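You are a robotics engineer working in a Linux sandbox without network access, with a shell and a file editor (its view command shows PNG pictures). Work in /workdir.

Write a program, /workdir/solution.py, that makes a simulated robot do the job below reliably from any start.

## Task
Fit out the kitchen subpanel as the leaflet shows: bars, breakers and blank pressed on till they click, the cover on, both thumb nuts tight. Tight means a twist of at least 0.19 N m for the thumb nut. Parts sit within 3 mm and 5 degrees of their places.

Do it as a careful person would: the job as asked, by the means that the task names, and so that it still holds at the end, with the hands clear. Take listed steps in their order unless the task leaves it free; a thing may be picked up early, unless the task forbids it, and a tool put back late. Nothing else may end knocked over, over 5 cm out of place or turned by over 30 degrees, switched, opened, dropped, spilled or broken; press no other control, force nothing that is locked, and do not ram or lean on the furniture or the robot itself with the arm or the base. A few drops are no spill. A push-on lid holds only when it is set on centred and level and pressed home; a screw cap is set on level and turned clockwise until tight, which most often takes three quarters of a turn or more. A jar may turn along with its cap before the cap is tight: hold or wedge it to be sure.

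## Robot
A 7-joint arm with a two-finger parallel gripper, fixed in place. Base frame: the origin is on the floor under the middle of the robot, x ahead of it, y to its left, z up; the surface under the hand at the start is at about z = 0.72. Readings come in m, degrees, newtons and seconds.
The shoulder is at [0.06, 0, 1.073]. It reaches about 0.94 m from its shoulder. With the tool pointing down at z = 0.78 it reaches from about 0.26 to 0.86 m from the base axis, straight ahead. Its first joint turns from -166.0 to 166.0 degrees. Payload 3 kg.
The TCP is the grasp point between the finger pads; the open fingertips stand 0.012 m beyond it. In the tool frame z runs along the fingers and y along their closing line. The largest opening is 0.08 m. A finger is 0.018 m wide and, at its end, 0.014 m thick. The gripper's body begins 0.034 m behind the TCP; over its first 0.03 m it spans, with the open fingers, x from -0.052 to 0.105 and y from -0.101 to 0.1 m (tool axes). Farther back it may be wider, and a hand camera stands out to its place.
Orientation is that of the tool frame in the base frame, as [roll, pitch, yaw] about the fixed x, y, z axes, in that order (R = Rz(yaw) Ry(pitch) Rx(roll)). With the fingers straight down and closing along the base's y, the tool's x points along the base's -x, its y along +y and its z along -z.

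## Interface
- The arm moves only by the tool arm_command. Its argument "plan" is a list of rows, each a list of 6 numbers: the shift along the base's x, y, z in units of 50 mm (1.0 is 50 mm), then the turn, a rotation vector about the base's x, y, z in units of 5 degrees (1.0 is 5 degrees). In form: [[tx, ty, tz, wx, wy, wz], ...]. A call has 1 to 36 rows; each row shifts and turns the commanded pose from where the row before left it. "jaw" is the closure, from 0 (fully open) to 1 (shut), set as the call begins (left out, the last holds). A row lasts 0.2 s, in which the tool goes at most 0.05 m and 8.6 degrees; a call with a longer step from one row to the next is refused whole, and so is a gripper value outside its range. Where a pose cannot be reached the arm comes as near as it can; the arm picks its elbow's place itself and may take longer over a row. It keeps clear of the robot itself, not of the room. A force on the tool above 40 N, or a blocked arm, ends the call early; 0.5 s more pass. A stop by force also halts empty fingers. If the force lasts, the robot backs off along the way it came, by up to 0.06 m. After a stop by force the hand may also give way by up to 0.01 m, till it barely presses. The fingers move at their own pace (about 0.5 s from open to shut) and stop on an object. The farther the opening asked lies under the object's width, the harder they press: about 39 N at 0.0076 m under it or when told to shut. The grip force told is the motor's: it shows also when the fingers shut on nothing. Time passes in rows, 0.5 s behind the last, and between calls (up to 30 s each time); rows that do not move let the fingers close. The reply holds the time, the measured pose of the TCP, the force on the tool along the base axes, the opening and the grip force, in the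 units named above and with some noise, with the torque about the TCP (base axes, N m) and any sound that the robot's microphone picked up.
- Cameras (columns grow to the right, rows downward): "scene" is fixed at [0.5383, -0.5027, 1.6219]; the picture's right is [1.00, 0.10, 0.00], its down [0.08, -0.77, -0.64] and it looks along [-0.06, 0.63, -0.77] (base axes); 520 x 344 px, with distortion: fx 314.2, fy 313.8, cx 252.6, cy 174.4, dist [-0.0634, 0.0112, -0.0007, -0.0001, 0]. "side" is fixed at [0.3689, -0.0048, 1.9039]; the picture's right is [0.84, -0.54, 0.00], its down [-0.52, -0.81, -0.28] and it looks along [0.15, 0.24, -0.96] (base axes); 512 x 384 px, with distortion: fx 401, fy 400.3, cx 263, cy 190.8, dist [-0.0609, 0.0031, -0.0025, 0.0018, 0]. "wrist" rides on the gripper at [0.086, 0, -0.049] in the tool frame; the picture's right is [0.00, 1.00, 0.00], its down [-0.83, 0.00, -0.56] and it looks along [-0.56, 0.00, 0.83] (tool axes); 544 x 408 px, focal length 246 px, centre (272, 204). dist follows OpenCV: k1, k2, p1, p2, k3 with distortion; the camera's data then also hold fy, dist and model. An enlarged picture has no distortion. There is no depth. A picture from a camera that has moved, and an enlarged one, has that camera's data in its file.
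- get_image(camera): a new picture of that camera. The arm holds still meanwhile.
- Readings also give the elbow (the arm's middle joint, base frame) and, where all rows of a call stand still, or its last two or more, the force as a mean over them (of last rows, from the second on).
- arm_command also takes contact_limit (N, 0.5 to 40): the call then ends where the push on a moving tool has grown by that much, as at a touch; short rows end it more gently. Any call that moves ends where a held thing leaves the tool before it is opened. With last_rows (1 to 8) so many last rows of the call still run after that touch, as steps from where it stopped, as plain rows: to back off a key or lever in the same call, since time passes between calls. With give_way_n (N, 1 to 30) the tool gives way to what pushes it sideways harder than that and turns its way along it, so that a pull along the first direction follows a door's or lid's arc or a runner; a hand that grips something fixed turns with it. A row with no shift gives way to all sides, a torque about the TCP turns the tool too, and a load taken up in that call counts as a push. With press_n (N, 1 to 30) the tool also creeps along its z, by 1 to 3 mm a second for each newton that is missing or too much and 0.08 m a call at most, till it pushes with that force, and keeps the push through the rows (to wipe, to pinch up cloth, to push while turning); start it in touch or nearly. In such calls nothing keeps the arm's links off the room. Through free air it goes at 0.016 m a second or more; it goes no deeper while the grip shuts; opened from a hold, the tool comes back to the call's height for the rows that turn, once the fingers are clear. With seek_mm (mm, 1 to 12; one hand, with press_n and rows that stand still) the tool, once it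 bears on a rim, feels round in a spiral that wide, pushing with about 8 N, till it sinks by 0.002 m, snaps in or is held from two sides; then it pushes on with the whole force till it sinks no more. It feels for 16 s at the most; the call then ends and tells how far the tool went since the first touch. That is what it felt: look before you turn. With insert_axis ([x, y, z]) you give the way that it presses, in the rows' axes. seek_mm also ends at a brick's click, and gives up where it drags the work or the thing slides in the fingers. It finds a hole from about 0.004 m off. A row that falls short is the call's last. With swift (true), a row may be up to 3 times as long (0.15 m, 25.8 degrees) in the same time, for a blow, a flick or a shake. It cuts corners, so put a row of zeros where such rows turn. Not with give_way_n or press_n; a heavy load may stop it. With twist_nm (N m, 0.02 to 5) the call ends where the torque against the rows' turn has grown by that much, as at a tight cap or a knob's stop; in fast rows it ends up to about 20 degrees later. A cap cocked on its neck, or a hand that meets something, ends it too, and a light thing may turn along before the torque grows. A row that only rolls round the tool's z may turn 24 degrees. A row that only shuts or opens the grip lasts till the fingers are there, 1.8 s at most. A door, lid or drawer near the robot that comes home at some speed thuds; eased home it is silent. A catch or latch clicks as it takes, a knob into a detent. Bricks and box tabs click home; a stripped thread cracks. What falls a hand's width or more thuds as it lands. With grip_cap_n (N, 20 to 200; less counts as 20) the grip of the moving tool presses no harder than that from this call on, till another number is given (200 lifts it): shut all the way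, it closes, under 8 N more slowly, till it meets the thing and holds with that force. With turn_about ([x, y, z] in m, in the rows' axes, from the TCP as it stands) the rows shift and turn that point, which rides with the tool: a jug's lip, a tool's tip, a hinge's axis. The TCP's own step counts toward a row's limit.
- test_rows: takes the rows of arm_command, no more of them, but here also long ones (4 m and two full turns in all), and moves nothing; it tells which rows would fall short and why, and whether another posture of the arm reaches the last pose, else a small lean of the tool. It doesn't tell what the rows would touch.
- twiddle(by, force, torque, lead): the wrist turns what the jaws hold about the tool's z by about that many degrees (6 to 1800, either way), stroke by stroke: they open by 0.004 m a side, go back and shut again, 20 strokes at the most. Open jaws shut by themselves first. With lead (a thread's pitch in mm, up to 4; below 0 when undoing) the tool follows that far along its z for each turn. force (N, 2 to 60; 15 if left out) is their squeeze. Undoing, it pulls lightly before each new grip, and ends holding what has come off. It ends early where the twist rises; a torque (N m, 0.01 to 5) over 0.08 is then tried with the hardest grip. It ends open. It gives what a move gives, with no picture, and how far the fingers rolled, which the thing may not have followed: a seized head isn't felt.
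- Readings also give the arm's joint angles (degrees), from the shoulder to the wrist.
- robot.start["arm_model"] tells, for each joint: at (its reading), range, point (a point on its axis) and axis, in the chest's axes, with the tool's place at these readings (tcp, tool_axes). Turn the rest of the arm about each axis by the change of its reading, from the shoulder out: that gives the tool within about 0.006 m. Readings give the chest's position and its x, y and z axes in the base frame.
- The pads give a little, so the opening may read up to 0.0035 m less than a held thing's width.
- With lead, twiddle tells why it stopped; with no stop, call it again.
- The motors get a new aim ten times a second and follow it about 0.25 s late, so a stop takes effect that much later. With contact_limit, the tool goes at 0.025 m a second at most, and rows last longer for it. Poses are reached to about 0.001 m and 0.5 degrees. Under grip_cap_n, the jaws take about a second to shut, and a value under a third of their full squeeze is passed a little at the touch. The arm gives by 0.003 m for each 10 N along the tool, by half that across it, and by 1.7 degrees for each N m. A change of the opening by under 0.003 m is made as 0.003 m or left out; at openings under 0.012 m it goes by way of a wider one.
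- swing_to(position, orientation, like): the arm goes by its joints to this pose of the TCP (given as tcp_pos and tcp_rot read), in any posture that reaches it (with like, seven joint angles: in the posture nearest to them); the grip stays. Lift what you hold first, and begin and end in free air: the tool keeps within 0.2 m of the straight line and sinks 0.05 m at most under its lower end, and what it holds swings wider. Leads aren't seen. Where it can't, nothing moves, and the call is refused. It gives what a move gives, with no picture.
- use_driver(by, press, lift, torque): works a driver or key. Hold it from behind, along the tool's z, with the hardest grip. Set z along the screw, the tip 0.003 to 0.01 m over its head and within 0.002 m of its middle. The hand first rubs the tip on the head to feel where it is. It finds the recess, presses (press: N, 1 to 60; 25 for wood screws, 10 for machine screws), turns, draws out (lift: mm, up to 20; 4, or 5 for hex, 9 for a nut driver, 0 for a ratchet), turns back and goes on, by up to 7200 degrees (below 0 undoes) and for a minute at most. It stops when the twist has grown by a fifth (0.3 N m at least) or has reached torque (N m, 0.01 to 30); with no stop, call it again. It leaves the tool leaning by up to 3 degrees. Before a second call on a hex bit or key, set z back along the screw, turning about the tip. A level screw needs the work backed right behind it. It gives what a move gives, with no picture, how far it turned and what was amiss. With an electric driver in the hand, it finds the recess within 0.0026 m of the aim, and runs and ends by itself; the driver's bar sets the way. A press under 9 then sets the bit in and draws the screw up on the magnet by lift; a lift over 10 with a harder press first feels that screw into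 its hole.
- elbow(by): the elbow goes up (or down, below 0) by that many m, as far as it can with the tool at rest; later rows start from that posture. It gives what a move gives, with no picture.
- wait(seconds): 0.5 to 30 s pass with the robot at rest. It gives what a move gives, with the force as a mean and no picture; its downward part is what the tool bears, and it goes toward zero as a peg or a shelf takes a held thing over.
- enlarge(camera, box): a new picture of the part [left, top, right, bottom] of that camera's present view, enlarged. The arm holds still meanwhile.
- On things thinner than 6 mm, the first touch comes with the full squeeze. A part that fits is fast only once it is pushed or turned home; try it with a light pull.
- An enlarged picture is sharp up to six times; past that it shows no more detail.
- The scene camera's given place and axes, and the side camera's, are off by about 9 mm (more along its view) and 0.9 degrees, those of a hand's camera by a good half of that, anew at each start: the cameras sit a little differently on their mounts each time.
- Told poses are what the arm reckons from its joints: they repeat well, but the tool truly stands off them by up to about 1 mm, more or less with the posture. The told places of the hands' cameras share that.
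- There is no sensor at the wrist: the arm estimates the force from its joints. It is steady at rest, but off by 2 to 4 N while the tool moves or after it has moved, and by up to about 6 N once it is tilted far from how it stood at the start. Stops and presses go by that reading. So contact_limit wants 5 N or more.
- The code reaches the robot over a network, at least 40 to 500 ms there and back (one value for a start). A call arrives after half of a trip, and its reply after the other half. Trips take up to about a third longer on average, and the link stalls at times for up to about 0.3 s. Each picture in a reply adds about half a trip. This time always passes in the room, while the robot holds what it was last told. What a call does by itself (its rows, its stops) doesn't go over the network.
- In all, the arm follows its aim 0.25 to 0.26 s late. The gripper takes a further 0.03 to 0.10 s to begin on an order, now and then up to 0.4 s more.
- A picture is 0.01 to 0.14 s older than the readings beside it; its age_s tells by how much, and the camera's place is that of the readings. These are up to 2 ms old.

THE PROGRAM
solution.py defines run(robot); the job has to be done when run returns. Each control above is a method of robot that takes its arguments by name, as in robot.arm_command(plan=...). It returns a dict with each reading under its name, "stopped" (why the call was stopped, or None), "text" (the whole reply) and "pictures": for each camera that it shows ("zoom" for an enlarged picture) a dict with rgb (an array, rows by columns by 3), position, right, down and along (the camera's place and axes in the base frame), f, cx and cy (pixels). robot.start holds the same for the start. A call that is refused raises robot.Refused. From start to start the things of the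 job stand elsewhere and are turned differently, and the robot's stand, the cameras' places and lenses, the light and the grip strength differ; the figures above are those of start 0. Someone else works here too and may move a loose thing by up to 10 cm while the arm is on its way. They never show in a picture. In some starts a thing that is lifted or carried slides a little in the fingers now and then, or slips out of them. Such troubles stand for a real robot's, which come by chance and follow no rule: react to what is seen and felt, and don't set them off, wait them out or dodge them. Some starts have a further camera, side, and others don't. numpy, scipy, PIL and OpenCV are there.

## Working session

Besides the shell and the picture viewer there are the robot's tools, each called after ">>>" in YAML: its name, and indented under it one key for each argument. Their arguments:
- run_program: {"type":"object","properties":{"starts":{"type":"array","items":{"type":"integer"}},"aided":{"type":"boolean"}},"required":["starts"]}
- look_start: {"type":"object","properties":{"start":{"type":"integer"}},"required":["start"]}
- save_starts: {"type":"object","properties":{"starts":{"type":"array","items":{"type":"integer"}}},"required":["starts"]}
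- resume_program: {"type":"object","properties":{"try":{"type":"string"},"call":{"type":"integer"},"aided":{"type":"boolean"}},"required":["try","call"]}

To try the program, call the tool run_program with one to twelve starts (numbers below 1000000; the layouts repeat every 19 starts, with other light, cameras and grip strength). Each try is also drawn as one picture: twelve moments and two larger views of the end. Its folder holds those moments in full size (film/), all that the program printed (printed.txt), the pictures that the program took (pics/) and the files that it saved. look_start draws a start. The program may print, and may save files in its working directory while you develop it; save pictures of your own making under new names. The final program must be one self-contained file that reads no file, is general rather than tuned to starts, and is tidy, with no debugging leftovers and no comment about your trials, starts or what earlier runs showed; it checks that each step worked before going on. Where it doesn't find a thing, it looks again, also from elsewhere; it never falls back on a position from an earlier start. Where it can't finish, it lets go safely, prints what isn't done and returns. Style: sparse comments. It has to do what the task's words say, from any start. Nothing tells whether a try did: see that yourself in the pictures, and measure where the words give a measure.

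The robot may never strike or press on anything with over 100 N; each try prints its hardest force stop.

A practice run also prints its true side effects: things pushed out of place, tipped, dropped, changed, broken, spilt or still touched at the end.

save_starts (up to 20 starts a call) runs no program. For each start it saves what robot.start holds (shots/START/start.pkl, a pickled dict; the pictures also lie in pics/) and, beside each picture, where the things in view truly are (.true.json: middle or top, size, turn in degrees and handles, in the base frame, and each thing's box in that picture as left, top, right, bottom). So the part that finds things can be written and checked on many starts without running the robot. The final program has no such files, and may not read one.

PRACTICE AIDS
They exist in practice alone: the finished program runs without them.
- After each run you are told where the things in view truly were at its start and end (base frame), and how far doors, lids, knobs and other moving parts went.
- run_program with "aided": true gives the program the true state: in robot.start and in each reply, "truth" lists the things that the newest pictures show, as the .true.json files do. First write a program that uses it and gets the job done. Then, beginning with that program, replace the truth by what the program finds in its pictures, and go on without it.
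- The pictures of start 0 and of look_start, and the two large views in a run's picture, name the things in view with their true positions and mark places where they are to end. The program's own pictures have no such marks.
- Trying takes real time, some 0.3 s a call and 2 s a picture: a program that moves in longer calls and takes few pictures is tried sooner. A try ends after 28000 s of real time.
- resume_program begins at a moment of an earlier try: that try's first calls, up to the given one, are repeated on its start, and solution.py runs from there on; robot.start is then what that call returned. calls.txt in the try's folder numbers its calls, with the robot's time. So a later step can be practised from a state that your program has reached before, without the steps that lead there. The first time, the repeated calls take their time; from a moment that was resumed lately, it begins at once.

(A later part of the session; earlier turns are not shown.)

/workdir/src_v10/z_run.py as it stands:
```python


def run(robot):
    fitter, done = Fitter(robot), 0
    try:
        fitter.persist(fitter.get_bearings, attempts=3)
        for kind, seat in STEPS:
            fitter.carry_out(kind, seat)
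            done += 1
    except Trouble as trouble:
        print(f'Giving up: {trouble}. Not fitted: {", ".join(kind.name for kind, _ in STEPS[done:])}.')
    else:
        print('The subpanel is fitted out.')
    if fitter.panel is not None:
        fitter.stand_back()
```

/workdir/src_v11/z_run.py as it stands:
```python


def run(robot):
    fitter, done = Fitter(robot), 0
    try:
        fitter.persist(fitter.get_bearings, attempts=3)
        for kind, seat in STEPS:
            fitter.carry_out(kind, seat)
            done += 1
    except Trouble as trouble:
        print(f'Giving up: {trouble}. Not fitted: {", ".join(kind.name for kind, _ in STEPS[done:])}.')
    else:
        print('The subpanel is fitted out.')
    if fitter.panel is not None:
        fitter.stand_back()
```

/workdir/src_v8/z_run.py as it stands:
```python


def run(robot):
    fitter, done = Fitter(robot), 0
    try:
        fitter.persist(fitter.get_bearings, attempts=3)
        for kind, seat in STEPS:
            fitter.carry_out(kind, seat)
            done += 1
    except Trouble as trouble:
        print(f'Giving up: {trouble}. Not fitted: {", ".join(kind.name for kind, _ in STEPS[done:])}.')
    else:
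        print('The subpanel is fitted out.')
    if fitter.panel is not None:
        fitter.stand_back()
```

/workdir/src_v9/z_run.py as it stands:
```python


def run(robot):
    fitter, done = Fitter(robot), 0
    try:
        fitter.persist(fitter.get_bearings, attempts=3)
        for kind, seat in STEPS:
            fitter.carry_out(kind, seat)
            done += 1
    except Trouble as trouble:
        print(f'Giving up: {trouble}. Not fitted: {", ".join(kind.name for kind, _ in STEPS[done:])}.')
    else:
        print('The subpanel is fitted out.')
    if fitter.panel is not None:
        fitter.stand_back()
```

>>> run_program:
  starts: [4001,4002,4003,4004,4005,4006,4007,4008,4009,4010,4011,4012]

```text
start 4001: the program ran to its end; ended at 1545 s after 832 calls; force stops 0; side effects: none; picture: runs/051_start4001/film.png
truly, at the start (base frame, m): subpanel cover middle [0.777, 0.106, 0.737], turned 102.0 degrees; neutral bar middle [0.257, 0.717, 0.73], turned 49.0 degrees; ground bar middle [0.04, 0.645, 0.728], turned -68.0 degrees; double breaker middle [0.435, 0.536, 0.745], turned -109.0 degrees; red breaker middle [0.094, 0.74, 0.732], turned -28.0 degrees; blue breaker middle [-0.078, 0.618, 0.732], turned 172.0 degrees; yellow breaker middle [0.201, 0.473, 0.732], turned -17.0 degrees; yellow breaker middle [0.0, 0.514, 0.732], turned -12.0 degrees; red breaker middle [0.307, 0.617, 0.732], turned -55.0 degrees; blue breaker middle [0.127, 0.566, 0.732], turned 151.0 degrees; thumb nut middle [0.089, 0.486, 0.728], turned -150.0 degrees; thumb nut middle [0.22, 0.289, 0.728], turned -61.0 degrees; filler blank middle [0.315, 0.82, 0.732], turned -129.0 degrees
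truly, at the end (base frame, m): subpanel cover middle [0.404, 0.332, 0.805], turned -45.0 degrees; neutral bar middle [0.454, 0.383, 0.746], turned -45.0 degrees; ground bar middle [0.352, 0.281, 0.746], turned -45.0 degrees; double breaker middle [0.339, 0.396, 0.776], turned -45.0 degrees; red breaker middle [0.458, 0.278, 0.776], turned -45.0 degrees; blue breaker middle [0.476, 0.259, 0.776], turned -45.0 degrees; yellow breaker middle [0.421, 0.314, 0.776], turned -45.0 degrees; yellow breaker middle [0.44, 0.296, 0.776], turned -45.0 degrees; red breaker middle [0.367, 0.369, 0.776], turned -45.0 degrees; blue breaker middle [0.385, 0.351, 0.776], turned -45.0 degrees; thumb nut middle [0.501, 0.235, 0.799], turned -86.0 degrees; thumb nut middle [0.305, 0.43, 0.799], turned 168.0 degrees; filler blank middle [0.404, 0.332, 0.799], turned 135.0 degrees; subpanel leaflet middle [0.581, 0.627, 0.853], turned -41.0 degrees
The subpanel is fitted out.

start 4002: the program ran to its end; ended at 1429 s after 837 calls; force stops 0; side effects: none; picture: runs/051_start4002/film.png
truly, at the start (base frame, m): subpanel cover middle [0.747, 0.124, 0.737], turned 128.0 degrees; neutral bar middle [0.445, 0.632, 0.728], turned 83.0 degrees; ground bar middle [0.248, 0.613, 0.728], turned -48.0 degrees; double breaker middle [0.343, 0.513, 0.745], turned 139.0 degrees; red breaker middle [0.547, 0.489, 0.732], turned 72.0 degrees; blue breaker middle [0.135, 0.584, 0.732], turned 75.0 degrees; yellow breaker middle [0.204, 0.384, 0.732], turned 150.0 degrees; yellow breaker middle [0.173, 0.752, 0.732], turned -108.0 degrees; red breaker middle [0.009, 0.622, 0.732], turned -126.0 degrees; blue breaker middle [0.215, 0.473, 0.732], turned -25.0 degrees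; thumb nut middle [0.397, 0.181, 0.728], turned -16.0 degrees; thumb nut middle [0.277, 0.298, 0.728], turned 139.0 degrees; filler blank middle [0.425, 0.755, 0.732], turned -155.0 degrees
truly, at the end (base frame, m): subpanel cover middle [0.474, 0.332, 0.805], turned 135.0 degrees; neutral bar middle [0.525, 0.383, 0.746], turned 135.0 degrees; ground bar middle [0.423, 0.281, 0.746], turned -45.0 degrees; double breaker middle [0.41, 0.396, 0.776], turned -45.0 degrees; red breaker middle [0.437, 0.369, 0.776], turned -45.0 degrees; blue breaker middle [0.547, 0.259, 0.776], turned -45.0 degrees; yellow breaker middle [0.492, 0.314, 0.776], turned -45.0 degrees; yellow breaker middle [0.51, 0.296, 0.776], turned -45.0 degrees; red breaker middle [0.529, 0.278, 0.776], turned -45.0 degrees; blue breaker middle [0.456, 0.35, 0.776], turned -45.0 degrees; thumb nut middle [0.376, 0.43, 0.799], turned 179.0 degrees; thumb nut middle [0.571, 0.235, 0.799], turned -33.0 degrees; filler blank middle [0.474, 0.332, 0.799], turned 135.0 degrees
Trouble: the neutral bar is not where it was.
The subpanel is fitted out.

start 4003: the program ran to its end; ended at 1450 s after 827 calls; force stops 0; side effects: none; picture: runs/051_start4003/film.png
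truly, at the start (base frame, m): subpanel cover middle [0.773, 0.028, 0.737], turned -155.0 degrees; neutral bar middle [0.3, 0.696, 0.728], turned 46.0 degrees; ground bar middle [0.231, 0.517, 0.728], turned 78.0 degrees; double breaker middle [0.405, 0.576, 0.745], turned 146.0 degrees; red breaker middle [0.474, 0.485, 0.732], turned -75.0 degrees; blue breaker middle [0.215, 0.317, 0.732], turned 145.0 degrees; yellow breaker middle [0.566, 0.374, 0.754], turned -122.0 degrees; yellow breaker middle [0.286, 0.223, 0.732], turned 64.0 degrees; red breaker middle [0.116, 0.438, 0.732], turned -142.0 degrees; blue breaker middle [0.154, 0.581, 0.732], turned 167.0 degrees; thumb nut middle [0.346, 0.156, 0.728], turned 140.0 degrees; thumb nut middle [0.291, 0.363, 0.728], turned 78.0 degrees; filler blank middle [0.097, 0.659, 0.732], turned -116.0 degrees
truly, at the end (base frame, m): subpanel cover middle [0.474, 0.261, 0.805], turned -45.0 degrees; neutral bar middle [0.525, 0.313, 0.746], turned -45.0 degrees; ground bar middle [0.423, 0.211, 0.746], turned 135.0 degrees; double breaker middle [0.41, 0.325, 0.776], turned -45.0 degrees; red breaker middle [0.528, 0.207, 0.776], turned -45.0 degrees; blue breaker middle [0.456, 0.28, 0.776], turned -45.0 degrees; yellow breaker middle [0.492, 0.243, 0.776], turned -45.0 degrees; yellow breaker middle [0.51, 0.225, 0.776], turned -45.0 degrees; red breaker middle [0.437, 0.298, 0.776], turned -45.0 degrees; blue breaker middle [0.547, 0.189, 0.776], turned -45.0 degrees; thumb nut middle [0.376, 0.359, 0.799], turned -84.0 degrees; thumb nut middle [0.571, 0.164, 0.799], turned 55.0 degrees; filler blank middle [0.474, 0.261, 0.799], turned 134.0 degrees
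Trouble: the double breaker slipped out.
Trouble: the arm did not arrive (the held thing left the tool; the commanded pose is now the measured one).
Trouble: the blue breaker slipped out.
The subpanel is fitted out.

start 4004: the program ran to its end; ended at 1650 s after 860 calls; force stops 0; side effects: none; picture: runs/051_start4004/film.png
truly, at the start (base frame, m): subpanel cover middle [0.202, -0.521, 0.737], turned -168.0 degrees; neutral bar middle [0.891, -0.02, 0.728], turned 164.0 degrees; ground bar middle [0.589, 0.094, 0.728], turned -135.0 degrees; double breaker middle [0.402, -0.109, 0.745], turned -21.0 degrees; red breaker middle [0.705, 0.147, 0.732], turned 170.0 degrees; blue breaker middle [0.73, -0.263, 0.732], turned 136.0 degrees; yellow breaker middle [0.737, -0.007, 0.732], turned 48.0 degrees; yellow breaker middle [0.668, -0.109, 0.732], turned 15.0 degrees; red breaker middle [0.819, 0.096, 0.732], turned -157.0 degrees; blue breaker middle [0.458, 0.008, 0.732], turned 119.0 degrees; thumb nut middle [0.275, -0.248, 0.728], turned -98.0 degrees; thumb nut middle [0.547, -0.08, 0.728], turned -144.0 degrees; filler blank middle [0.596, 0.02, 0.732], turned -52.0 degrees
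truly, at the end (base frame, m): subpanel cover middle [0.474, -0.262, 0.805], turned 45.0 degrees; neutral bar middle [0.525, -0.312, 0.746], turned 45.0 degrees; ground bar middle [0.423, -0.211, 0.746], turned -135.0 degrees; double breaker middle [0.538, -0.198, 0.776], turned -135.0 degrees; red breaker middle [0.51, -0.225, 0.776], turned -135.0 degrees; blue breaker middle [0.492, -0.243, 0.776], turned -135.0 degrees; yellow breaker middle [0.456, -0.28, 0.776], turned -135.0 degrees; yellow breaker middle [0.437, -0.298, 0.776], turned -135.0 degrees; red breaker middle [0.419, -0.316, 0.776], turned -135.0 degrees; blue breaker middle [0.401, -0.334, 0.776], turned -135.0 degrees; thumb nut middle [0.376, -0.359, 0.799], turned -152.0 degrees; thumb nut middle [0.571, -0.164, 0.799], turned -168.0 degrees; filler blank middle [0.474, -0.262, 0.799], turned -135.0 degrees
Trouble: the arm did not arrive (the held thing left the tool; the commanded pose is now the measured one).
Trouble: the yellow breaker is not where it was.
Trouble: the yellow breaker is not where it was.
Trouble: the cover slipped out.
The subpanel is fitted out.

start 4005: the program ran to its end; ended at 1369 s after 854 calls; force stops 0; side effects: none; picture: runs/051_start4005/film.png
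truly, at the start (base frame, m): subpanel cover middle [0.509, -0.239, 0.737], turned -165.0 degrees; neutral bar middle [0.507, 0.554, 0.728], turned -102.0 degrees; ground bar middle [0.405, 0.474, 0.728], turned 97.0 degrees; double breaker middle [0.764, 0.244, 0.745], turned 23.0 degrees; red breaker middle [0.689, 0.507, 0.732], turned -43.0 degrees; blue breaker middle [0.485, 0.315, 0.732], turned 112.0 degrees; yellow breaker middle [0.416, 0.611, 0.732], turned 168.0 degrees; yellow breaker middle [0.473, 0.425, 0.732], turned 4.0 degrees; red breaker middle [0.646, 0.303, 0.732], turned -85.0 degrees; blue breaker middle [0.321, 0.405, 0.732], turned -157.0 degrees; thumb nut middle [0.374, 0.239, 0.728], turned 72.0 degrees; thumb nut middle [0.385, 0.129, 0.728], turned -74.0 degrees; filler blank middle [0.617, 0.389, 0.732], turned -146.0 degrees
truly, at the end (base frame, m): subpanel cover middle [0.52, 0.1, 0.805], turned -90.0 degrees; neutral bar middle [0.592, 0.1, 0.746], turned -90.0 degrees; ground bar middle [0.448, 0.1, 0.746], turned 90.0 degrees; double breaker middle [0.52, 0.19, 0.776], turned -90.0 degrees; red breaker middle [0.52, 0.152, 0.776], turned -90.0 degrees; blue breaker middle [0.52, 0.126, 0.776], turned -90.0 degrees; yellow breaker middle [0.52, 0.048, 0.776], turned -90.0 degrees; yellow breaker middle [0.52, 0.074, 0.776], turned -90.0 degrees; red breaker middle [0.52, 0.023, 0.776], turned -90.0 degrees; blue breaker middle [0.52, -0.003, 0.776], turned -90.0 degrees; thumb nut middle [0.52, 0.238, 0.799], turned -25.0 degrees; thumb nut middle [0.52, -0.038, 0.799], turned 79.0 degrees; filler blank middle [0.52, 0.1, 0.799], turned -90.0 degrees
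Trouble: the hand met something.
The subpanel is fitted out.

start 4006: the program ran to its end; ended at 1452 s after 833 calls; force stops 0; side effects: none; picture: runs/051_start4006/film.png
truly, at the start (base frame, m): subpanel cover middle [0.586, 0.213, 0.737], turned 40.0 degrees; neutral bar middle [0.21, 0.692, 0.728], turned 114.0 degrees; ground bar middle [0.136, 0.823, 0.728], turned 50.0 degrees; double breaker middle [0.308, 0.784, 0.745], turned 61.0 degrees; red breaker middle [0.365, 0.643, 0.732], turned 141.0 degrees; blue breaker middle [-0.025, 0.465, 0.732], turned -126.0 degrees; yellow breaker middle [0.1, 0.389, 0.732], turned -8.0 degrees; yellow breaker middle [0.116, 0.636, 0.732], turned 30.0 degrees; red breaker middle [-0.082, 0.634, 0.732], turned 178.0 degrees; blue breaker middle [0.056, 0.534, 0.732], turned -85.0 degrees; thumb nut middle [0.333, 0.173, 0.728], turned -70.0 degrees; thumb nut middle [0.207, 0.318, 0.728], turned -35.0 degrees; filler blank middle [0.022, 0.728, 0.732], turned -78.0 degrees
truly, at the end (base frame, m): subpanel cover middle [0.333, 0.403, 0.805], turned 135.0 degrees; neutral bar middle [0.383, 0.454, 0.746], turned 135.0 degrees; ground bar middle [0.282, 0.352, 0.746], turned 135.0 degrees; double breaker middle [0.269, 0.467, 0.776], turned -45.0 degrees; red breaker middle [0.296, 0.439, 0.776], turned -45.0 degrees; blue breaker middle [0.405, 0.33, 0.776], turned -45.0 degrees; yellow breaker middle [0.369, 0.366, 0.776], turned -45.0 degrees; yellow breaker middle [0.351, 0.385, 0.776], turned -45.0 degrees; red breaker middle [0.387, 0.348, 0.776], turned -45.0 degrees; blue breaker middle [0.314, 0.421, 0.776], turned -45.0 degrees; thumb nut middle [0.235, 0.501, 0.799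], turned -17.0 degrees; thumb nut middle [0.43, 0.305, 0.799], turned 152.0 degrees; filler blank middle [0.333, 0.403, 0.799], turned -45.0 degrees
The subpanel is fitted out.

start 4007: the program ran to its end; ended at 732 s after 462 calls; force stops 0; side effects: none; picture: runs/051_start4007/film.png
truly, at the start (base frame, m): subpanel cover middle [0.494, -0.428, 0.737], turned 78.0 degrees; neutral bar middle [0.404, 0.213, 0.728], turned 62.0 degrees; ground bar middle [0.539, 0.44, 0.728], turned 108.0 degrees; double breaker middle [0.845, 0.147, 0.745], turned 5.0 degrees; red breaker middle [0.393, 0.347, 0.732], turned -40.0 degrees; blue breaker middle [0.716, 0.141, 0.732], turned 169.0 degrees; yellow breaker middle [0.383, 0.461, 0.732], turned -100.0 degrees; yellow breaker middle [0.638, 0.159, 0.732], turned -102.0 degrees; red breaker middle [0.636, 0.327, 0.732], turned 147.0 degrees; blue breaker middle [0.36, 0.061, 0.732], turned 3.0 degrees; thumb nut middle [0.368, -0.109, 0.728], turned 64.0 degrees; thumb nut middle [0.335, 0.166, 0.728], turned -101.0 degrees; filler blank middle [0.526, 0.178, 0.732], turned -134.0 degrees
truly, at the end (base frame, m): subpanel cover middle [0.494, -0.428, 0.737], turned 78.0 degrees; neutral bar middle [0.592, -0.05, 0.746], turned 90.0 degrees; ground bar middle [0.448, -0.05, 0.746], turned 90.0 degrees; double breaker middle [0.52, 0.04, 0.776], turned -90.0 degrees; red breaker middle [0.52, -0.127, 0.776], turned -90.0 degrees; blue breaker middle [0.52, -0.024, 0.776], turned -90.0 degrees; yellow breaker middle [0.52, -0.102, 0.776], turned -90.0 degrees; yellow breaker middle [0.52, -0.076, 0.776], turned -90.0 degrees; red breaker middle [0.52, 0.002, 0.776], turned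 -90.0 degrees; blue breaker middle [0.36, 0.061, 0.732], turned 76.0 degrees; thumb nut middle [0.368, -0.109, 0.728], turned 64.0 degrees; thumb nut middle [0.335, 0.166, 0.728], turned -101.0 degrees; filler blank middle [0.526, 0.178, 0.732], turned -134.0 degrees
Trouble: the blue breaker was not gripped.
Trouble: there is no free way.
Trouble: there is no free way.
Trouble: there is no free way.
Trouble: there is no free way.
Trouble: there is no free way.
Trouble: there is no free way.
Trouble: there is no free way.
Trouble: there is no free way.
Trouble: there is no free way.
Trouble: there is no free way.
Trouble: there is no free way.
Trouble: there is no free way.
Trouble: there is no free way.
Trouble: there is no free way.
Trouble: there is no free way.
Giving up: there is no free way. Not fitted: blue breaker, cover, thumb nut, thumb nut, blank.
Trouble: there is no free way.
Trouble: there is no free way.
Trouble: there is no free way.

start 4008: the program ran to its end; ended at 1382 s after 848 calls; force stops 0; side effects: none; picture: runs/051_start4008/film.png
truly, at the start (base frame, m): subpanel cover middle [0.64, -0.371, 0.737], turned -97.0 degrees; neutral bar middle [0.662, 0.521, 0.728], turned 151.0 degrees; ground bar middle [0.403, 0.404, 0.728], turned 0.0 degrees; double breaker middle [0.479, 0.529, 0.745], turned 104.0 degrees; red breaker middle [0.395, 0.319, 0.732], turned 127.0 degrees; blue breaker middle [0.333, 0.072, 0.732], turned -143.0 degrees; yellow breaker middle [0.378, 0.199, 0.732], turned 161.0 degrees; yellow breaker middle [0.678, -0.037, 0.732], turned 159.0 degrees; red breaker middle [0.529, 0.275, 0.732], turned -102.0 degrees; blue breaker middle [0.699, 0.161, 0.732], turned -148.0 degrees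; thumb nut middle [0.306, 0.176, 0.728], turned -48.0 degrees; thumb nut middle [0.338, -0.113, 0.728], turned -100.0 degrees; filler blank middle [0.654, 0.34, 0.732], turned -45.0 degrees
truly, at the end (base frame, m): subpanel cover middle [0.521, -0.001, 0.805], turned -90.0 degrees; neutral bar middle [0.592, 0.0, 0.746], turned -90.0 degrees; ground bar middle [0.448, 0.0, 0.746], turned 90.0 degrees; double breaker middle [0.52, 0.09, 0.776], turned -90.0 degrees; red breaker middle [0.52, 0.052, 0.776], turned -90.0 degrees; blue breaker middle [0.52, -0.103, 0.776], turned -90.0 degrees; yellow breaker middle [0.52, -0.026, 0.776], turned -90.0 degrees; yellow breaker middle [0.52, -0.052, 0.776], turned -90.0 degrees; red breaker middle [0.52, -0.077, 0.776], turned -90.0 degrees; blue breaker middle [0.52, 0.026, 0.776], turned -91.0 degrees; thumb nut middle [0.52, -0.138, 0.799], turned 3.0 degrees; thumb nut middle [0.52, 0.138, 0.799], turned 104.0 degrees; filler blank middle [0.521, -0.001, 0.799], turned -90.0 degrees
The subpanel is fitted out.

start 4009: the program ran to its end; ended at 398 s after 215 calls; force stops 0; side effects: none; picture: runs/051_start4009/film.png
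truly, at the start (base frame, m): subpanel cover middle [0.798, 0.002, 0.737], turned -57.0 degrees; neutral bar middle [0.277, 0.646, 0.728], turned -178.0 degrees; ground bar middle [0.174, 0.471, 0.728], turned -140.0 degrees; double breaker middle [0.545, 0.647, 0.745], turned -55.0 degrees; red breaker middle [0.619, 0.386, 0.754], turned 37.0 degrees; blue breaker middle [0.455, 0.519, 0.732], turned 157.0 degrees; yellow breaker middle [0.375, 0.183, 0.732], turned -106.0 degrees; yellow breaker middle [0.573, 0.489, 0.732], turned 165.0 degrees; red breaker middle [0.133, 0.593, 0.732], turned 142.0 degrees; blue breaker middle [0.256, 0.349, 0.732], turned -147.0 degrees; thumb nut middle [0.188, 0.385, 0.728], turned 110.0 degrees; thumb nut middle [0.53, 0.075, 0.728], turned -146.0 degrees; filler blank middle [0.368, 0.381, 0.732], turned 126.0 degrees
truly, at the end (base frame, m): subpanel cover middle [0.798, 0.002, 0.737], turned -57.0 degrees; neutral bar middle [0.595, 0.313, 0.746], turned 135.0 degrees; ground bar middle [0.494, 0.211, 0.746], turned 135.0 degrees; double breaker middle [0.628, 0.736, 0.745], turned -67.0 degrees; red breaker middle [0.619, 0.386, 0.754], turned 37.0 degrees; blue breaker middle [0.455, 0.519, 0.732], turned 157.0 degrees; yellow breaker middle [0.375, 0.183, 0.732], turned -106.0 degrees; yellow breaker middle [0.573, 0.489, 0.732], turned 165.0 degrees; red breaker middle [0.133, 0.593, 0.732], turned 142.0 degrees; blue breaker middle [0.256, 0.349, 0.732], turned -147.0 degrees; thumb nut middle [0.188, 0.385, 0.728], turned 110.0 degrees; thumb nut middle [0.53, 0.075, 0.728], turned -146.0 degrees; filler blank middle [0.368, 0.381, 0.732], turned 126.0 degrees
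Trouble: the double breaker was not gripped.
Trouble: the double breaker was not gripped.
Trouble: the double breaker cannot be got at.
Trouble: the double breaker cannot be got at.
Trouble: the double breaker cannot be got at.
Trouble: the double breaker cannot be got at.
Trouble: the double breaker cannot be got at.
Trouble: the double breaker cannot be got at.
Trouble: the double breaker cannot be got at.
Trouble: the double breaker cannot be got at.
Trouble: the double breaker cannot be got at.
Trouble: the double breaker cannot be got at.
Trouble: the double breaker cannot be got at.
Trouble: the double breaker cannot be got at.
Trouble: the double breaker cannot be got at.
Trouble: the double breaker cannot be got at.
Giving up: the double breaker cannot be got at. Not fitted: double breaker, red breaker, blue breaker, yellow breaker, yellow breaker, red breaker, blue breaker, cover, thumb nut, thumb nut, blank.

start 4010: the program ran to its end; ended at 1434 s after 853 calls; force stops 0; side effects: none; picture: runs/051_start4010/film.png
truly, at the start (base frame, m): subpanel cover middle [0.604, -0.311, 0.737], turned -8.0 degrees; neutral bar middle [0.416, 0.361, 0.728], turned -6.0 degrees; ground bar middle [0.632, 0.406, 0.728], turned 122.0 degrees; double breaker middle [0.74, 0.396, 0.745], turned -64.0 degrees; red breaker middle [0.71, 0.274, 0.732], turned -117.0 degrees; blue breaker middle [0.487, 0.438, 0.732], turned 112.0 degrees; yellow breaker middle [0.33, 0.525, 0.732], turned -132.0 degrees; yellow breaker middle [0.591, 0.298, 0.732], turned 23.0 degrees; red breaker middle [0.518, 0.583, 0.732], turned 58.0 degrees; blue breaker middle [0.341, 0.125, 0.732], turned -82.0 degrees; thumb nut middle [0.321, 0.236, 0.728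], turned -142.0 degrees; thumb nut middle [0.397, -0.147, 0.728], turned -41.0 degrees; filler blank middle [0.414, 0.269, 0.732], turned 125.0 degrees
truly, at the end (base frame, m): subpanel cover middle [0.52, 0.05, 0.805], turned 90.0 degrees; neutral bar middle [0.592, 0.05, 0.746], turned 90.0 degrees; ground bar middle [0.448, 0.05, 0.746], turned -90.0 degrees; double breaker middle [0.52, 0.14, 0.776], turned -90.0 degrees; red breaker middle [0.52, 0.102, 0.776], turned -90.0 degrees; blue breaker middle [0.52, 0.076, 0.776], turned -90.0 degrees; yellow breaker middle [0.52, -0.002, 0.776], turned -90.0 degrees; yellow breaker middle [0.52, 0.024, 0.776], turned -90.0 degrees; red breaker middle [0.52, -0.027, 0.776], turned -90.0 degrees; blue breaker middle [0.52, -0.053, 0.776], turned -90.0 degrees; thumb nut middle [0.52, -0.088, 0.799], turned 112.0 degrees; thumb nut middle [0.52, 0.188, 0.799], turned 93.0 degrees; filler blank middle [0.52, 0.05, 0.799], turned -90.0 degrees
Trouble: the blue breaker met something over its place.
The subpanel is fitted out.

start 4011: the program ran to its end; ended at 1537 s after 855 calls; force stops 0; side effects: none; picture: runs/051_start4011/film.png
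truly, at the start (base frame, m): subpanel cover middle [0.599, -0.238, 0.737], turned 52.0 degrees; neutral bar middle [0.635, 0.335, 0.728], turned 158.0 degrees; ground bar middle [0.457, 0.679, 0.728], turned 113.0 degrees; double breaker middle [0.612, 0.403, 0.745], turned 110.0 degrees; red breaker middle [0.346, 0.3, 0.732], turned -175.0 degrees; blue breaker middle [0.487, 0.473, 0.732], turned 179.0 degrees; yellow breaker middle [0.368, 0.541, 0.732], turned 38.0 degrees; yellow breaker middle [0.336, 0.166, 0.732], turned 84.0 degrees; red breaker middle [0.621, 0.514, 0.732], turned -18.0 degrees; blue breaker middle [0.35, 0.434, 0.732], turned -76.0 degrees; thumb nut middle [0.489, 0.373, 0.728], turned -180.0 degrees; thumb nut middle [0.685, 0.235, 0.728], turned 105.0 degrees; filler blank middle [0.606, 0.639, 0.732], turned 143.0 degrees
truly, at the end (base frame, m): subpanel cover middle [0.52, 0.15, 0.805], turned 90.0 degrees; neutral bar middle [0.592, 0.15, 0.746], turned -90.0 degrees; ground bar middle [0.448, 0.15, 0.746], turned 90.0 degrees; double breaker middle [0.52, 0.24, 0.776], turned -90.0 degrees; red breaker middle [0.52, 0.202, 0.776], turned -90.0 degrees; blue breaker middle [0.52, 0.176, 0.776], turned -90.0 degrees; yellow breaker middle [0.52, 0.124, 0.776], turned -90.0 degrees; yellow breaker middle [0.52, 0.098, 0.776], turned -90.0 degrees; red breaker middle [0.52, 0.073, 0.776], turned -90.0 degrees; blue breaker middle [0.52, 0.047, 0.776], turned -90.0 degrees; thumb nut middle [0.52, 0.012, 0.799], turned 101.0 degrees; thumb nut middle [0.52, 0.288, 0.799], turned 152.0 degrees; filler blank middle [0.52, 0.15, 0.799], turned 90.0 degrees; subpanel leaflet middle [0.84, 0.207, 0.853], turned -97.0 degrees
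The subpanel is fitted out.

start 4012: the program ran to its end; ended at 1461 s after 828 calls; force stops 0; side effects: none; picture: runs/051_start4012/film.png
truly, at the start (base frame, m): subpanel cover middle [0.158, -0.606, 0.737], turned 53.0 degrees; neutral bar middle [0.556, 0.013, 0.728], turned -86.0 degrees; ground bar middle [0.683, -0.074, 0.728], turned -23.0 degrees; double breaker middle [0.673, -0.361, 0.745], turned -117.0 degrees; red breaker middle [0.411, -0.132, 0.754], turned 136.0 degrees; blue breaker middle [0.647, 0.142, 0.732], turned 107.0 degrees; yellow breaker middle [0.554, -0.218, 0.754], turned 35.0 degrees; yellow breaker middle [0.879, -0.138, 0.732], turned -91.0 degrees; red breaker middle [0.581, -0.115, 0.732], turned -1.0 degrees; blue breaker middle [0.779, 0.038, 0.732], turned 116.0 degrees; thumb nut middle [0.465, -0.009, 0.728], turned -49.0 degrees; thumb nut middle [0.198, -0.282, 0.728], turned 151.0 degrees; filler blank middle [0.625, -0.283, 0.732], turned 56.0 degrees
truly, at the end (base frame, m): subpanel cover middle [0.404, -0.333, 0.805], turned -135.0 degrees; ground bar middle [0.352, -0.281, 0.746], turned 45.0 degrees; double breaker middle [0.467, -0.268, 0.776], turned -135.0 degrees; red breaker middle [0.44, -0.296, 0.776], turned -135.0 degrees; blue breaker middle [0.421, -0.314, 0.776], turned -135.0 degrees; yellow breaker middle [0.385, -0.351, 0.776], turned -135.0 degrees; yellow breaker middle [0.367, -0.369, 0.776], turned -135.0 degrees; red breaker middle [0.348, -0.387, 0.776], turned -135.0 degrees; blue breaker middle [0.33, -0.405, 0.776], turned -135.0 degrees; thumb nut middle [0.501, -0.235, 0.799], turned -77.0 degrees; thumb nut middle [0.305, -0.43, 0.799], turned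 -168.0 degrees; filler blank middle [0.404, -0.333, 0.799], turned 45.0 degrees
Trouble: the double breaker is not where it was.
Trouble: the thumb nut slipped out.
The subpanel is fitted out.
```

```bash
cd /workdir && cat rl.py | head -30; tail -25 runs/051_start4007/calls.txt | cut -c1-400; echo; tail -40 runs/051_start4009/calls.txt | cut -c1-300
```

```text
import sys,numpy as np
np.set_printoptions(suppress=True,linewidth=200,precision=3)
def log(run): return {r[0]:r for r in (eval(l.replace('np.float64','')) for l in open(f'/workdir/runs/{run}/log.txt'))}
if __name__=='__main__':
    L=log(sys.argv[1])
    for n in range(int(sys.argv[2]),int(sys.argv[3])+1):
        if n in L:
            _,k,a,r,h=L[n]
            if r['t'] is None: print(n,k); continue
            print(n,k[:5],{x:y for x,y in a.items() if x not in('position','orientation','like')},'t',r['t'],r['tcp_pos'],r['tcp_rot'],np.round(r['joint angles']).astype(int).tolist() if len(sys.argv)>4 else '','F',r['wrist_force'],'Mz',r['wrist_torque'][2],'gap',r['finger_gap'],(r['stopped'] or '')[:70],h or '')
438 700.4 s arm_command
439 702.6 s swing_to
440 702.8 s get_image
441 703.1 s enlarge
442 706.1 s swing_to
443 706.2 s get_image
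444 706.5 s enlarge
445 709.0 s arm_command
446 711.2 s swing_to
447 712.7 s arm_command
448 712.8 s get_image
449 713.8 s arm_command
450 716.5 s arm_command
451 718.5 s arm_command
452 719.9 s arm_command
453 721.8 s arm_command
454 723.6 s arm_command
455 724.6 s arm_command
456 725.7 s arm_command
457 726.8 s arm_command
458 727.8 s arm_command
459 728.9 s arm_command
460 729.9 s arm_command
461 730.9 s arm_command
462 731.9 s arm_command

176 334.3 s get_image
177 334.7 s enlarge
178 338.9 s swing_to
179 339.1 s get_image
180 339.4 s enlarge
181 343.5 s swing_to
182 343.7 s get_image
183 344.0 s enlarge
184 348.2 s swing_to
185 348.4 s get_image
186 348.7 s enlarge
187 352.8 s swing_to
188 353.0 s get_image
189 353.3 s enlarge
190 357.4 s swing_to
191 357.6 s get_image
192 357.9 s enlarge
193 361.9 s swing_to
194 362.1 s get_image
195 362.4 s enlarge
196 366.5 s swing_to
197 366.6 s get_image
198 367.0 s enlarge
199 371.0 s swing_to
200 371.4 s get_image
201 371.7 s enlarge
202 375.8 s swing_to
203 375.9 s get_image
204 376.3 s enlarge
205 380.3 s swing_to
206 380.5 s get_image
207 380.8 s enlarge
208 385.0 s swing_to
209 385.1 s get_image
210 385.5 s enlarge
211 389.6 s swing_to
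212 389.8 s get_image
213 390.1 s enlarge
214 395.4 s swing_to
215 397.6 s swing_to
```

View /workdir/runs/051_start4007/film.png

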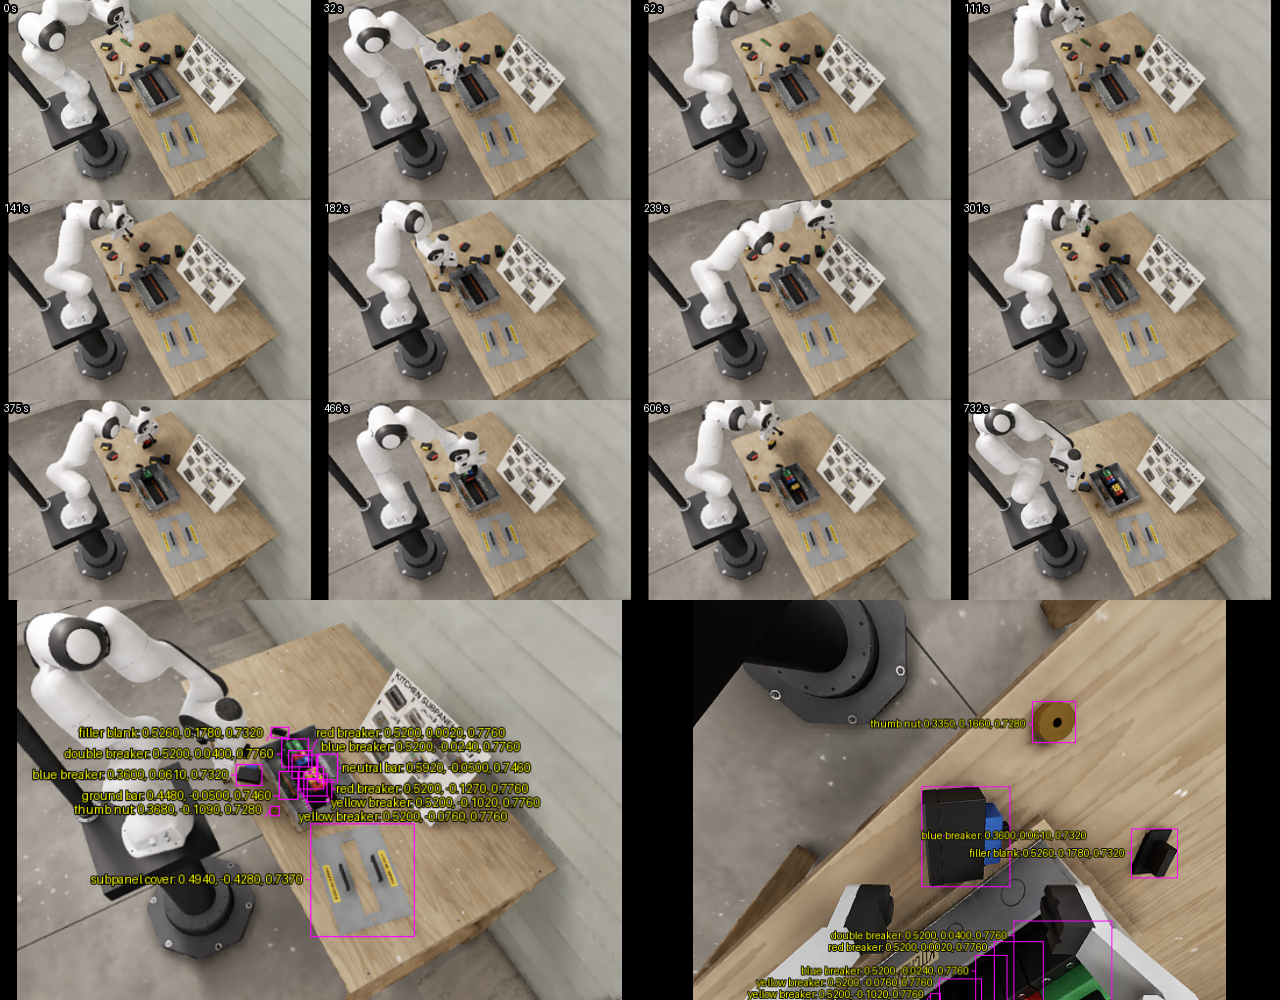

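View /workdir/runs/051_start4009/film.png

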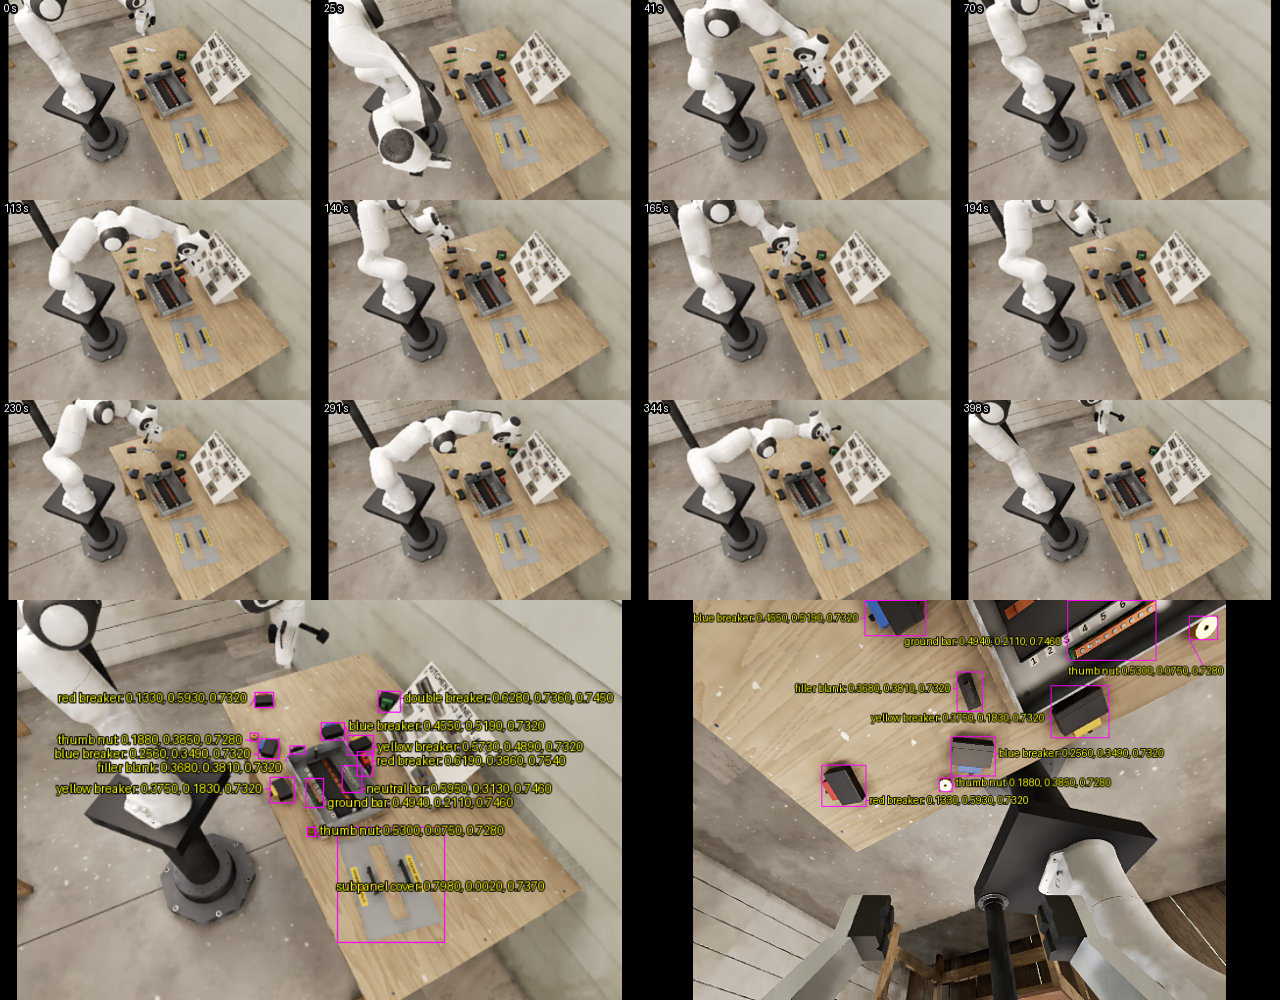

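```bash
cd /workdir && ./build.sh src/z_run.py x_lib.py x_trace.py x_all.py x_exa.py && wc -l src/*.py && ls runs/051_start4007 runs/051_start4009
```

```text
2681 solution.py
   231 src/a_geom.py
   112 src/b_models.py
   166 src/c_fit.py
   245 src/d_seek.py
   212 src/d_stray.py
   183 src/e_arm.py
   171 src/f_world.py
   318 src/g_look.py
   231 src/h_grips.py
   321 src/i_hand.py
   358 src/j_job.py
    15 src/z_run.py
  2563 total
runs/051_start4007:
calls.txt
film
film.png
pics
printed.txt
solution.py

runs/051_start4009:
calls.txt
film
film.png
pics
printed.txt
solution.py
```

```bash
cd /workdir && cat src/e_arm.py
```

```text
# ---------------------------------------------------------------- the arm

OPEN, SHUT = 0.08, 0.0


class Trouble(Exception):
    """A step that did not work out."""


class NoWay(Trouble):
    """A move that was not begun."""


class Linkage:
    """The arm's joints. Postures are sought with the elbow on top."""

    def __init__(self, reading):
        model = reading['arm_model']
        chest = frame(np.array(reading['chest axes']).T, reading['chest position'])
        self.at, self.points = np.array(model['at']), apply(chest, model['point'])
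        self.axes = unit(np.array(model['axis']) @ chest[:3, :3].T)
        self.tool = chest @ frame(Rotation.from_matrix(np.array(model['tool_axes']).T).as_matrix(), model['tcp'])
        self.shoulder = self.points[0]
        self.limits = np.array(model['range']) + [1.5, -1.5]
        self.easy = self.limits + np.array([[7], [7], [110], [2], [60], [2.5], [4]]) * [1, -1]
        self.easy[3, 0] = 36

    def forward(self, q):
        """Tool poses, joint places and joint axes for rows of joint angles."""
        q = np.atleast_2d(q)
        T, points, axes = np.tile(np.eye(4), (len(q), 1, 1)), [], []
        for point, axis, angle in zip(self.points, self.axes, np.radians(q - self.at).T):
            points.append(T[:, :3, :3] @ point + T[:, :3, 3])
            axes.append(T[:, :3, :3] @ axis)
            K = np.cross(np.eye(3), axis)
            step = np.tile(np.eye(4), (len(q), 1, 1))
            step[:, :3, :3] += np.sin(angle)[:, None, None] * K + (1 - np.cos(angle))[:, None, None] * (K @ K)
            step[:, :3, 3] = point - step[:, :3, :3] @ point
            T = T @ step
        return T @ self.tool, np.stack(points, 1), np.stack(axes, 1)

    def solve(self, poses, start=None):
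        """Joint angles for tool poses, and which they reach: well within the joints' ranges, or else from start on."""
        poses = np.reshape(poses, (-1, 4, 4))
        q = np.tile([0.0, 20, 0, 110, 0, 55, 0] if start is None else start, (len(poses), 1))
        limits = self.easy if start is None else self.limits
        if start is None:
            q[:, 0] = heading((poses[:, :3, 3] - 0.2 * poses[:, :3, 2] - self.shoulder).T)
            q[:, 6] = wrap(q[:, 0] - heading(poses[:, :3, 1].T) + 135) - 45
        for _ in range(25):
            tool, points, axes = self.forward(q)
            turn = Rotation.from_matrix(poses[:, :3, :3] @ tool[:, :3, :3].transpose(0, 2, 1)).as_rotvec()
            error = np.c_[poses[:, :3, 3] - tool[:, :3, 3], 0.3 * turn]
            J = np.concatenate([np.cross(axes, tool[:, None, :3, 3] - points), 0.3 * axes], 2)
            J[:, 2] *= 0.5
            step = J @ np.linalg.solve(J.transpose(0, 2, 1) @ J + 2e-4 * np.eye(6), error[..., None])
            step[:, 2] *= 0.5
            q = (q + np.degrees(step[..., 0]).clip(-12, 12)).clip(*limits.T)
        return q, np.linalg.norm(error, axis=1) < 0.5 * MM

    def strain(self, postures):
        """How far (degrees) postures come within 20 degrees of the ends of the joints' ranges."""
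        return (20 - np.minimum(postures - self.limits[:, 0], self.limits[:, 1] - postures)).clip(0).sum(-1)

    def bearing(self, point):
        return heading(point - self.shoulder)


class Arm:
    """The robot's controls, in terms of tool poses."""

    def __init__(self, robot):
        self.robot, self.linkage, self.mount = robot, Linkage(robot.start), np.eye(4)
        self.snaps = self.pops = 0
        self.note(robot.start)
        self.aim = self.tool
        picture = robot.start['pictures']['wrist']
        self.camera = inv(self.tool) @ View(picture, self.tool, self.gap, self.mount).told
        self.frame_size = np.array(picture['rgb'].shape[1::-1])
        self.focal = picture['f']

    def note(self, reply):
        self.reply = reply
        self.tool = frame(Rotation.from_euler('xyz', reply['tcp_rot'], degrees=True).as_matrix(), reply['tcp_pos'])
        self.q, self.gap = np.array(reply['joint angles']), reply['finger_gap']
        self.force = np.array(reply.get('mean force', reply['wrist_force']))
        heard = ''.join(line for line in reply['text'].splitlines() if line.startswith('heard'))
        self.snaps, self.pops = self.snaps + heard.count('snap'), self.pops + heard.count('pop')
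        if reply['stopped']:
            self.aim = self.tool
        return reply['stopped']

    def command(self, rows, **options):
        try:
            return self.note(self.robot.arm_command(plan=rows, **options))
        except self.robot.Refused as refusal:
            self.aim = self.tool
            raise Trouble(f'a move was refused ({refusal})')

    def follow(self, poses, stride=0.035, roll=7.0, rest=0, gap=None, **options):
        """Sets the jaws to gap and goes through the poses in straight lines. Gives the reason if it is stopped."""
        rows = []
        if gap is not None:
            rows, options['jaw'] = [[0.0] * 6] * 3, float(np.clip(1 - gap / OPEN, 0, 1))
        for T in poses:
            move = T[:3, 3] - self.aim[:3, 3]
            swing = Rotation.from_matrix(T[:3, :3] @ self.aim[:3, :3].T).as_rotvec(degrees=True)
            only_rolls = np.linalg.norm(move) < 1e-6 and np.linalg.norm(np.cross(swing, T[:3, 2])) < 1e-3
            count = int(max(np.linalg.norm(move) / stride, np.linalg.norm(swing) / (roll if only_rolls else 7))) + 1
            rows += [np.r_[move / 0.05 / count, swing / 5 / count].tolist()] * count
            self.aim = T
        rows += [[0.0] * 6] * rest
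        for i in range(0, len(rows), 36):
            if self.command(rows[i:i + 36], **options):
                break
        return self.reply['stopped']

    def feel(self, goal, limit, near):
        """Goes to goal unless it touches. The force is an estimate, so a touch that is not near goal is tried again."""
        for extra in (0, 5):
            if not self.follow([goal], contact_limit=limit + extra) or apart(self.tool, goal)[0] < near:
                break
        return self.reply['stopped']

    def swing(self, goal, posture):
        """Goes to a pose with all joints turning evenly, in stages."""
        stages = int((abs(posture - self.q) / [45, 45, 45, 60, 90, 90, 170]).max()) + 1
        path = np.linspace(self.q, posture, stages + 1)[1:]
        for q, T in zip(path, list(self.linkage.forward(path)[0][:-1]) + [goal]):
            angles = Rotation.from_matrix(T[:3, :3]).as_euler('xyz', degrees=True)
            try:
                reply = self.robot.swing_to(position=T[:3, 3].tolist(), orientation=angles.tolist(), like=q.tolist())
                self.aim = T
                self.note(reply)
            except self.robot.Refused:
                self.follow(self.linkage.forward(np.linspace(self.q, q, 12)[1:])[0])
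            if self.reply['stopped']:
                break
        return self.reply['stopped']

    def press(self, force, **options):
        """Pushes straight down. The arm gives under the push, so its aim then lies below it."""
        if not self.command([[0.0] * 6] * 6, press_n=force, insert_axis=[0, 0, -1], **options):
            self.aim = raised(self.tool, -max(0.0, self.force[2]) * 0.3 * MM)

    def ease(self):
        """Takes the push off the hand, and any marked sideways strain."""
        strain = (self.force - self.force.clip(-4, 4)) * [1, 1, 0]
        self.follow([shift(*strain * 0.15 * MM) @ self.tool])

    def jaws(self, gap):
        self.follow([], gap=gap)

    def pinch_softly(self):
        """Lets the hand centre itself on a thing that may be jammed, before the jaws shut fully."""
        self.command([[0.0] * 6] * 8, jaw=1.0, grip_cap_n=20, give_way_n=8)
        self.aim = self.tool
        self.command([[0.0] * 6], grip_cap_n=200)

    def gaze(self, target, distance, yaw, tilt=0.0, roll=0.0):
        """The tool pose from which the camera looks at target."""
        T = spin(EZ, yaw) @ spin(EY, tilt) @ spin(EX, roll) @ DOWN
        return shift(*(target - apply(T @ self.camera, [0, 0, distance]))) @ T

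    def view(self, around=None):
        """A picture; enlarged to just hold the points around, if these are given."""
        zoom = 1.0
        if around is not None:
            local = apply(inv(self.tool @ self.camera @ self.mount), around)
            uv = (self.focal * local[:, :2] / local[:, 2:].clip(0.01) + self.frame_size / 2).clip(0, self.frame_size)
            zoom = min(4.0, (self.frame_size / (np.ptp(uv, axis=0) + 1)).min())
        if zoom < 1.2:
            picture = self.robot.get_image(camera='wrist')['pictures']['wrist']
        else:
            half = self.frame_size / zoom / 2
            middle = ((uv.min(0) + uv.max(0)) / 2).clip(half, self.frame_size - half)
            corners = np.r_[middle - half, middle + half].round().astype(int).tolist()
            picture = self.robot.enlarge(camera='wrist', box=corners)['pictures']['zoom']
        view = View(picture, self.tool, self.gap, self.mount)
        view.tool = self.tool = view.told @ inv(self.camera)
        return view
```

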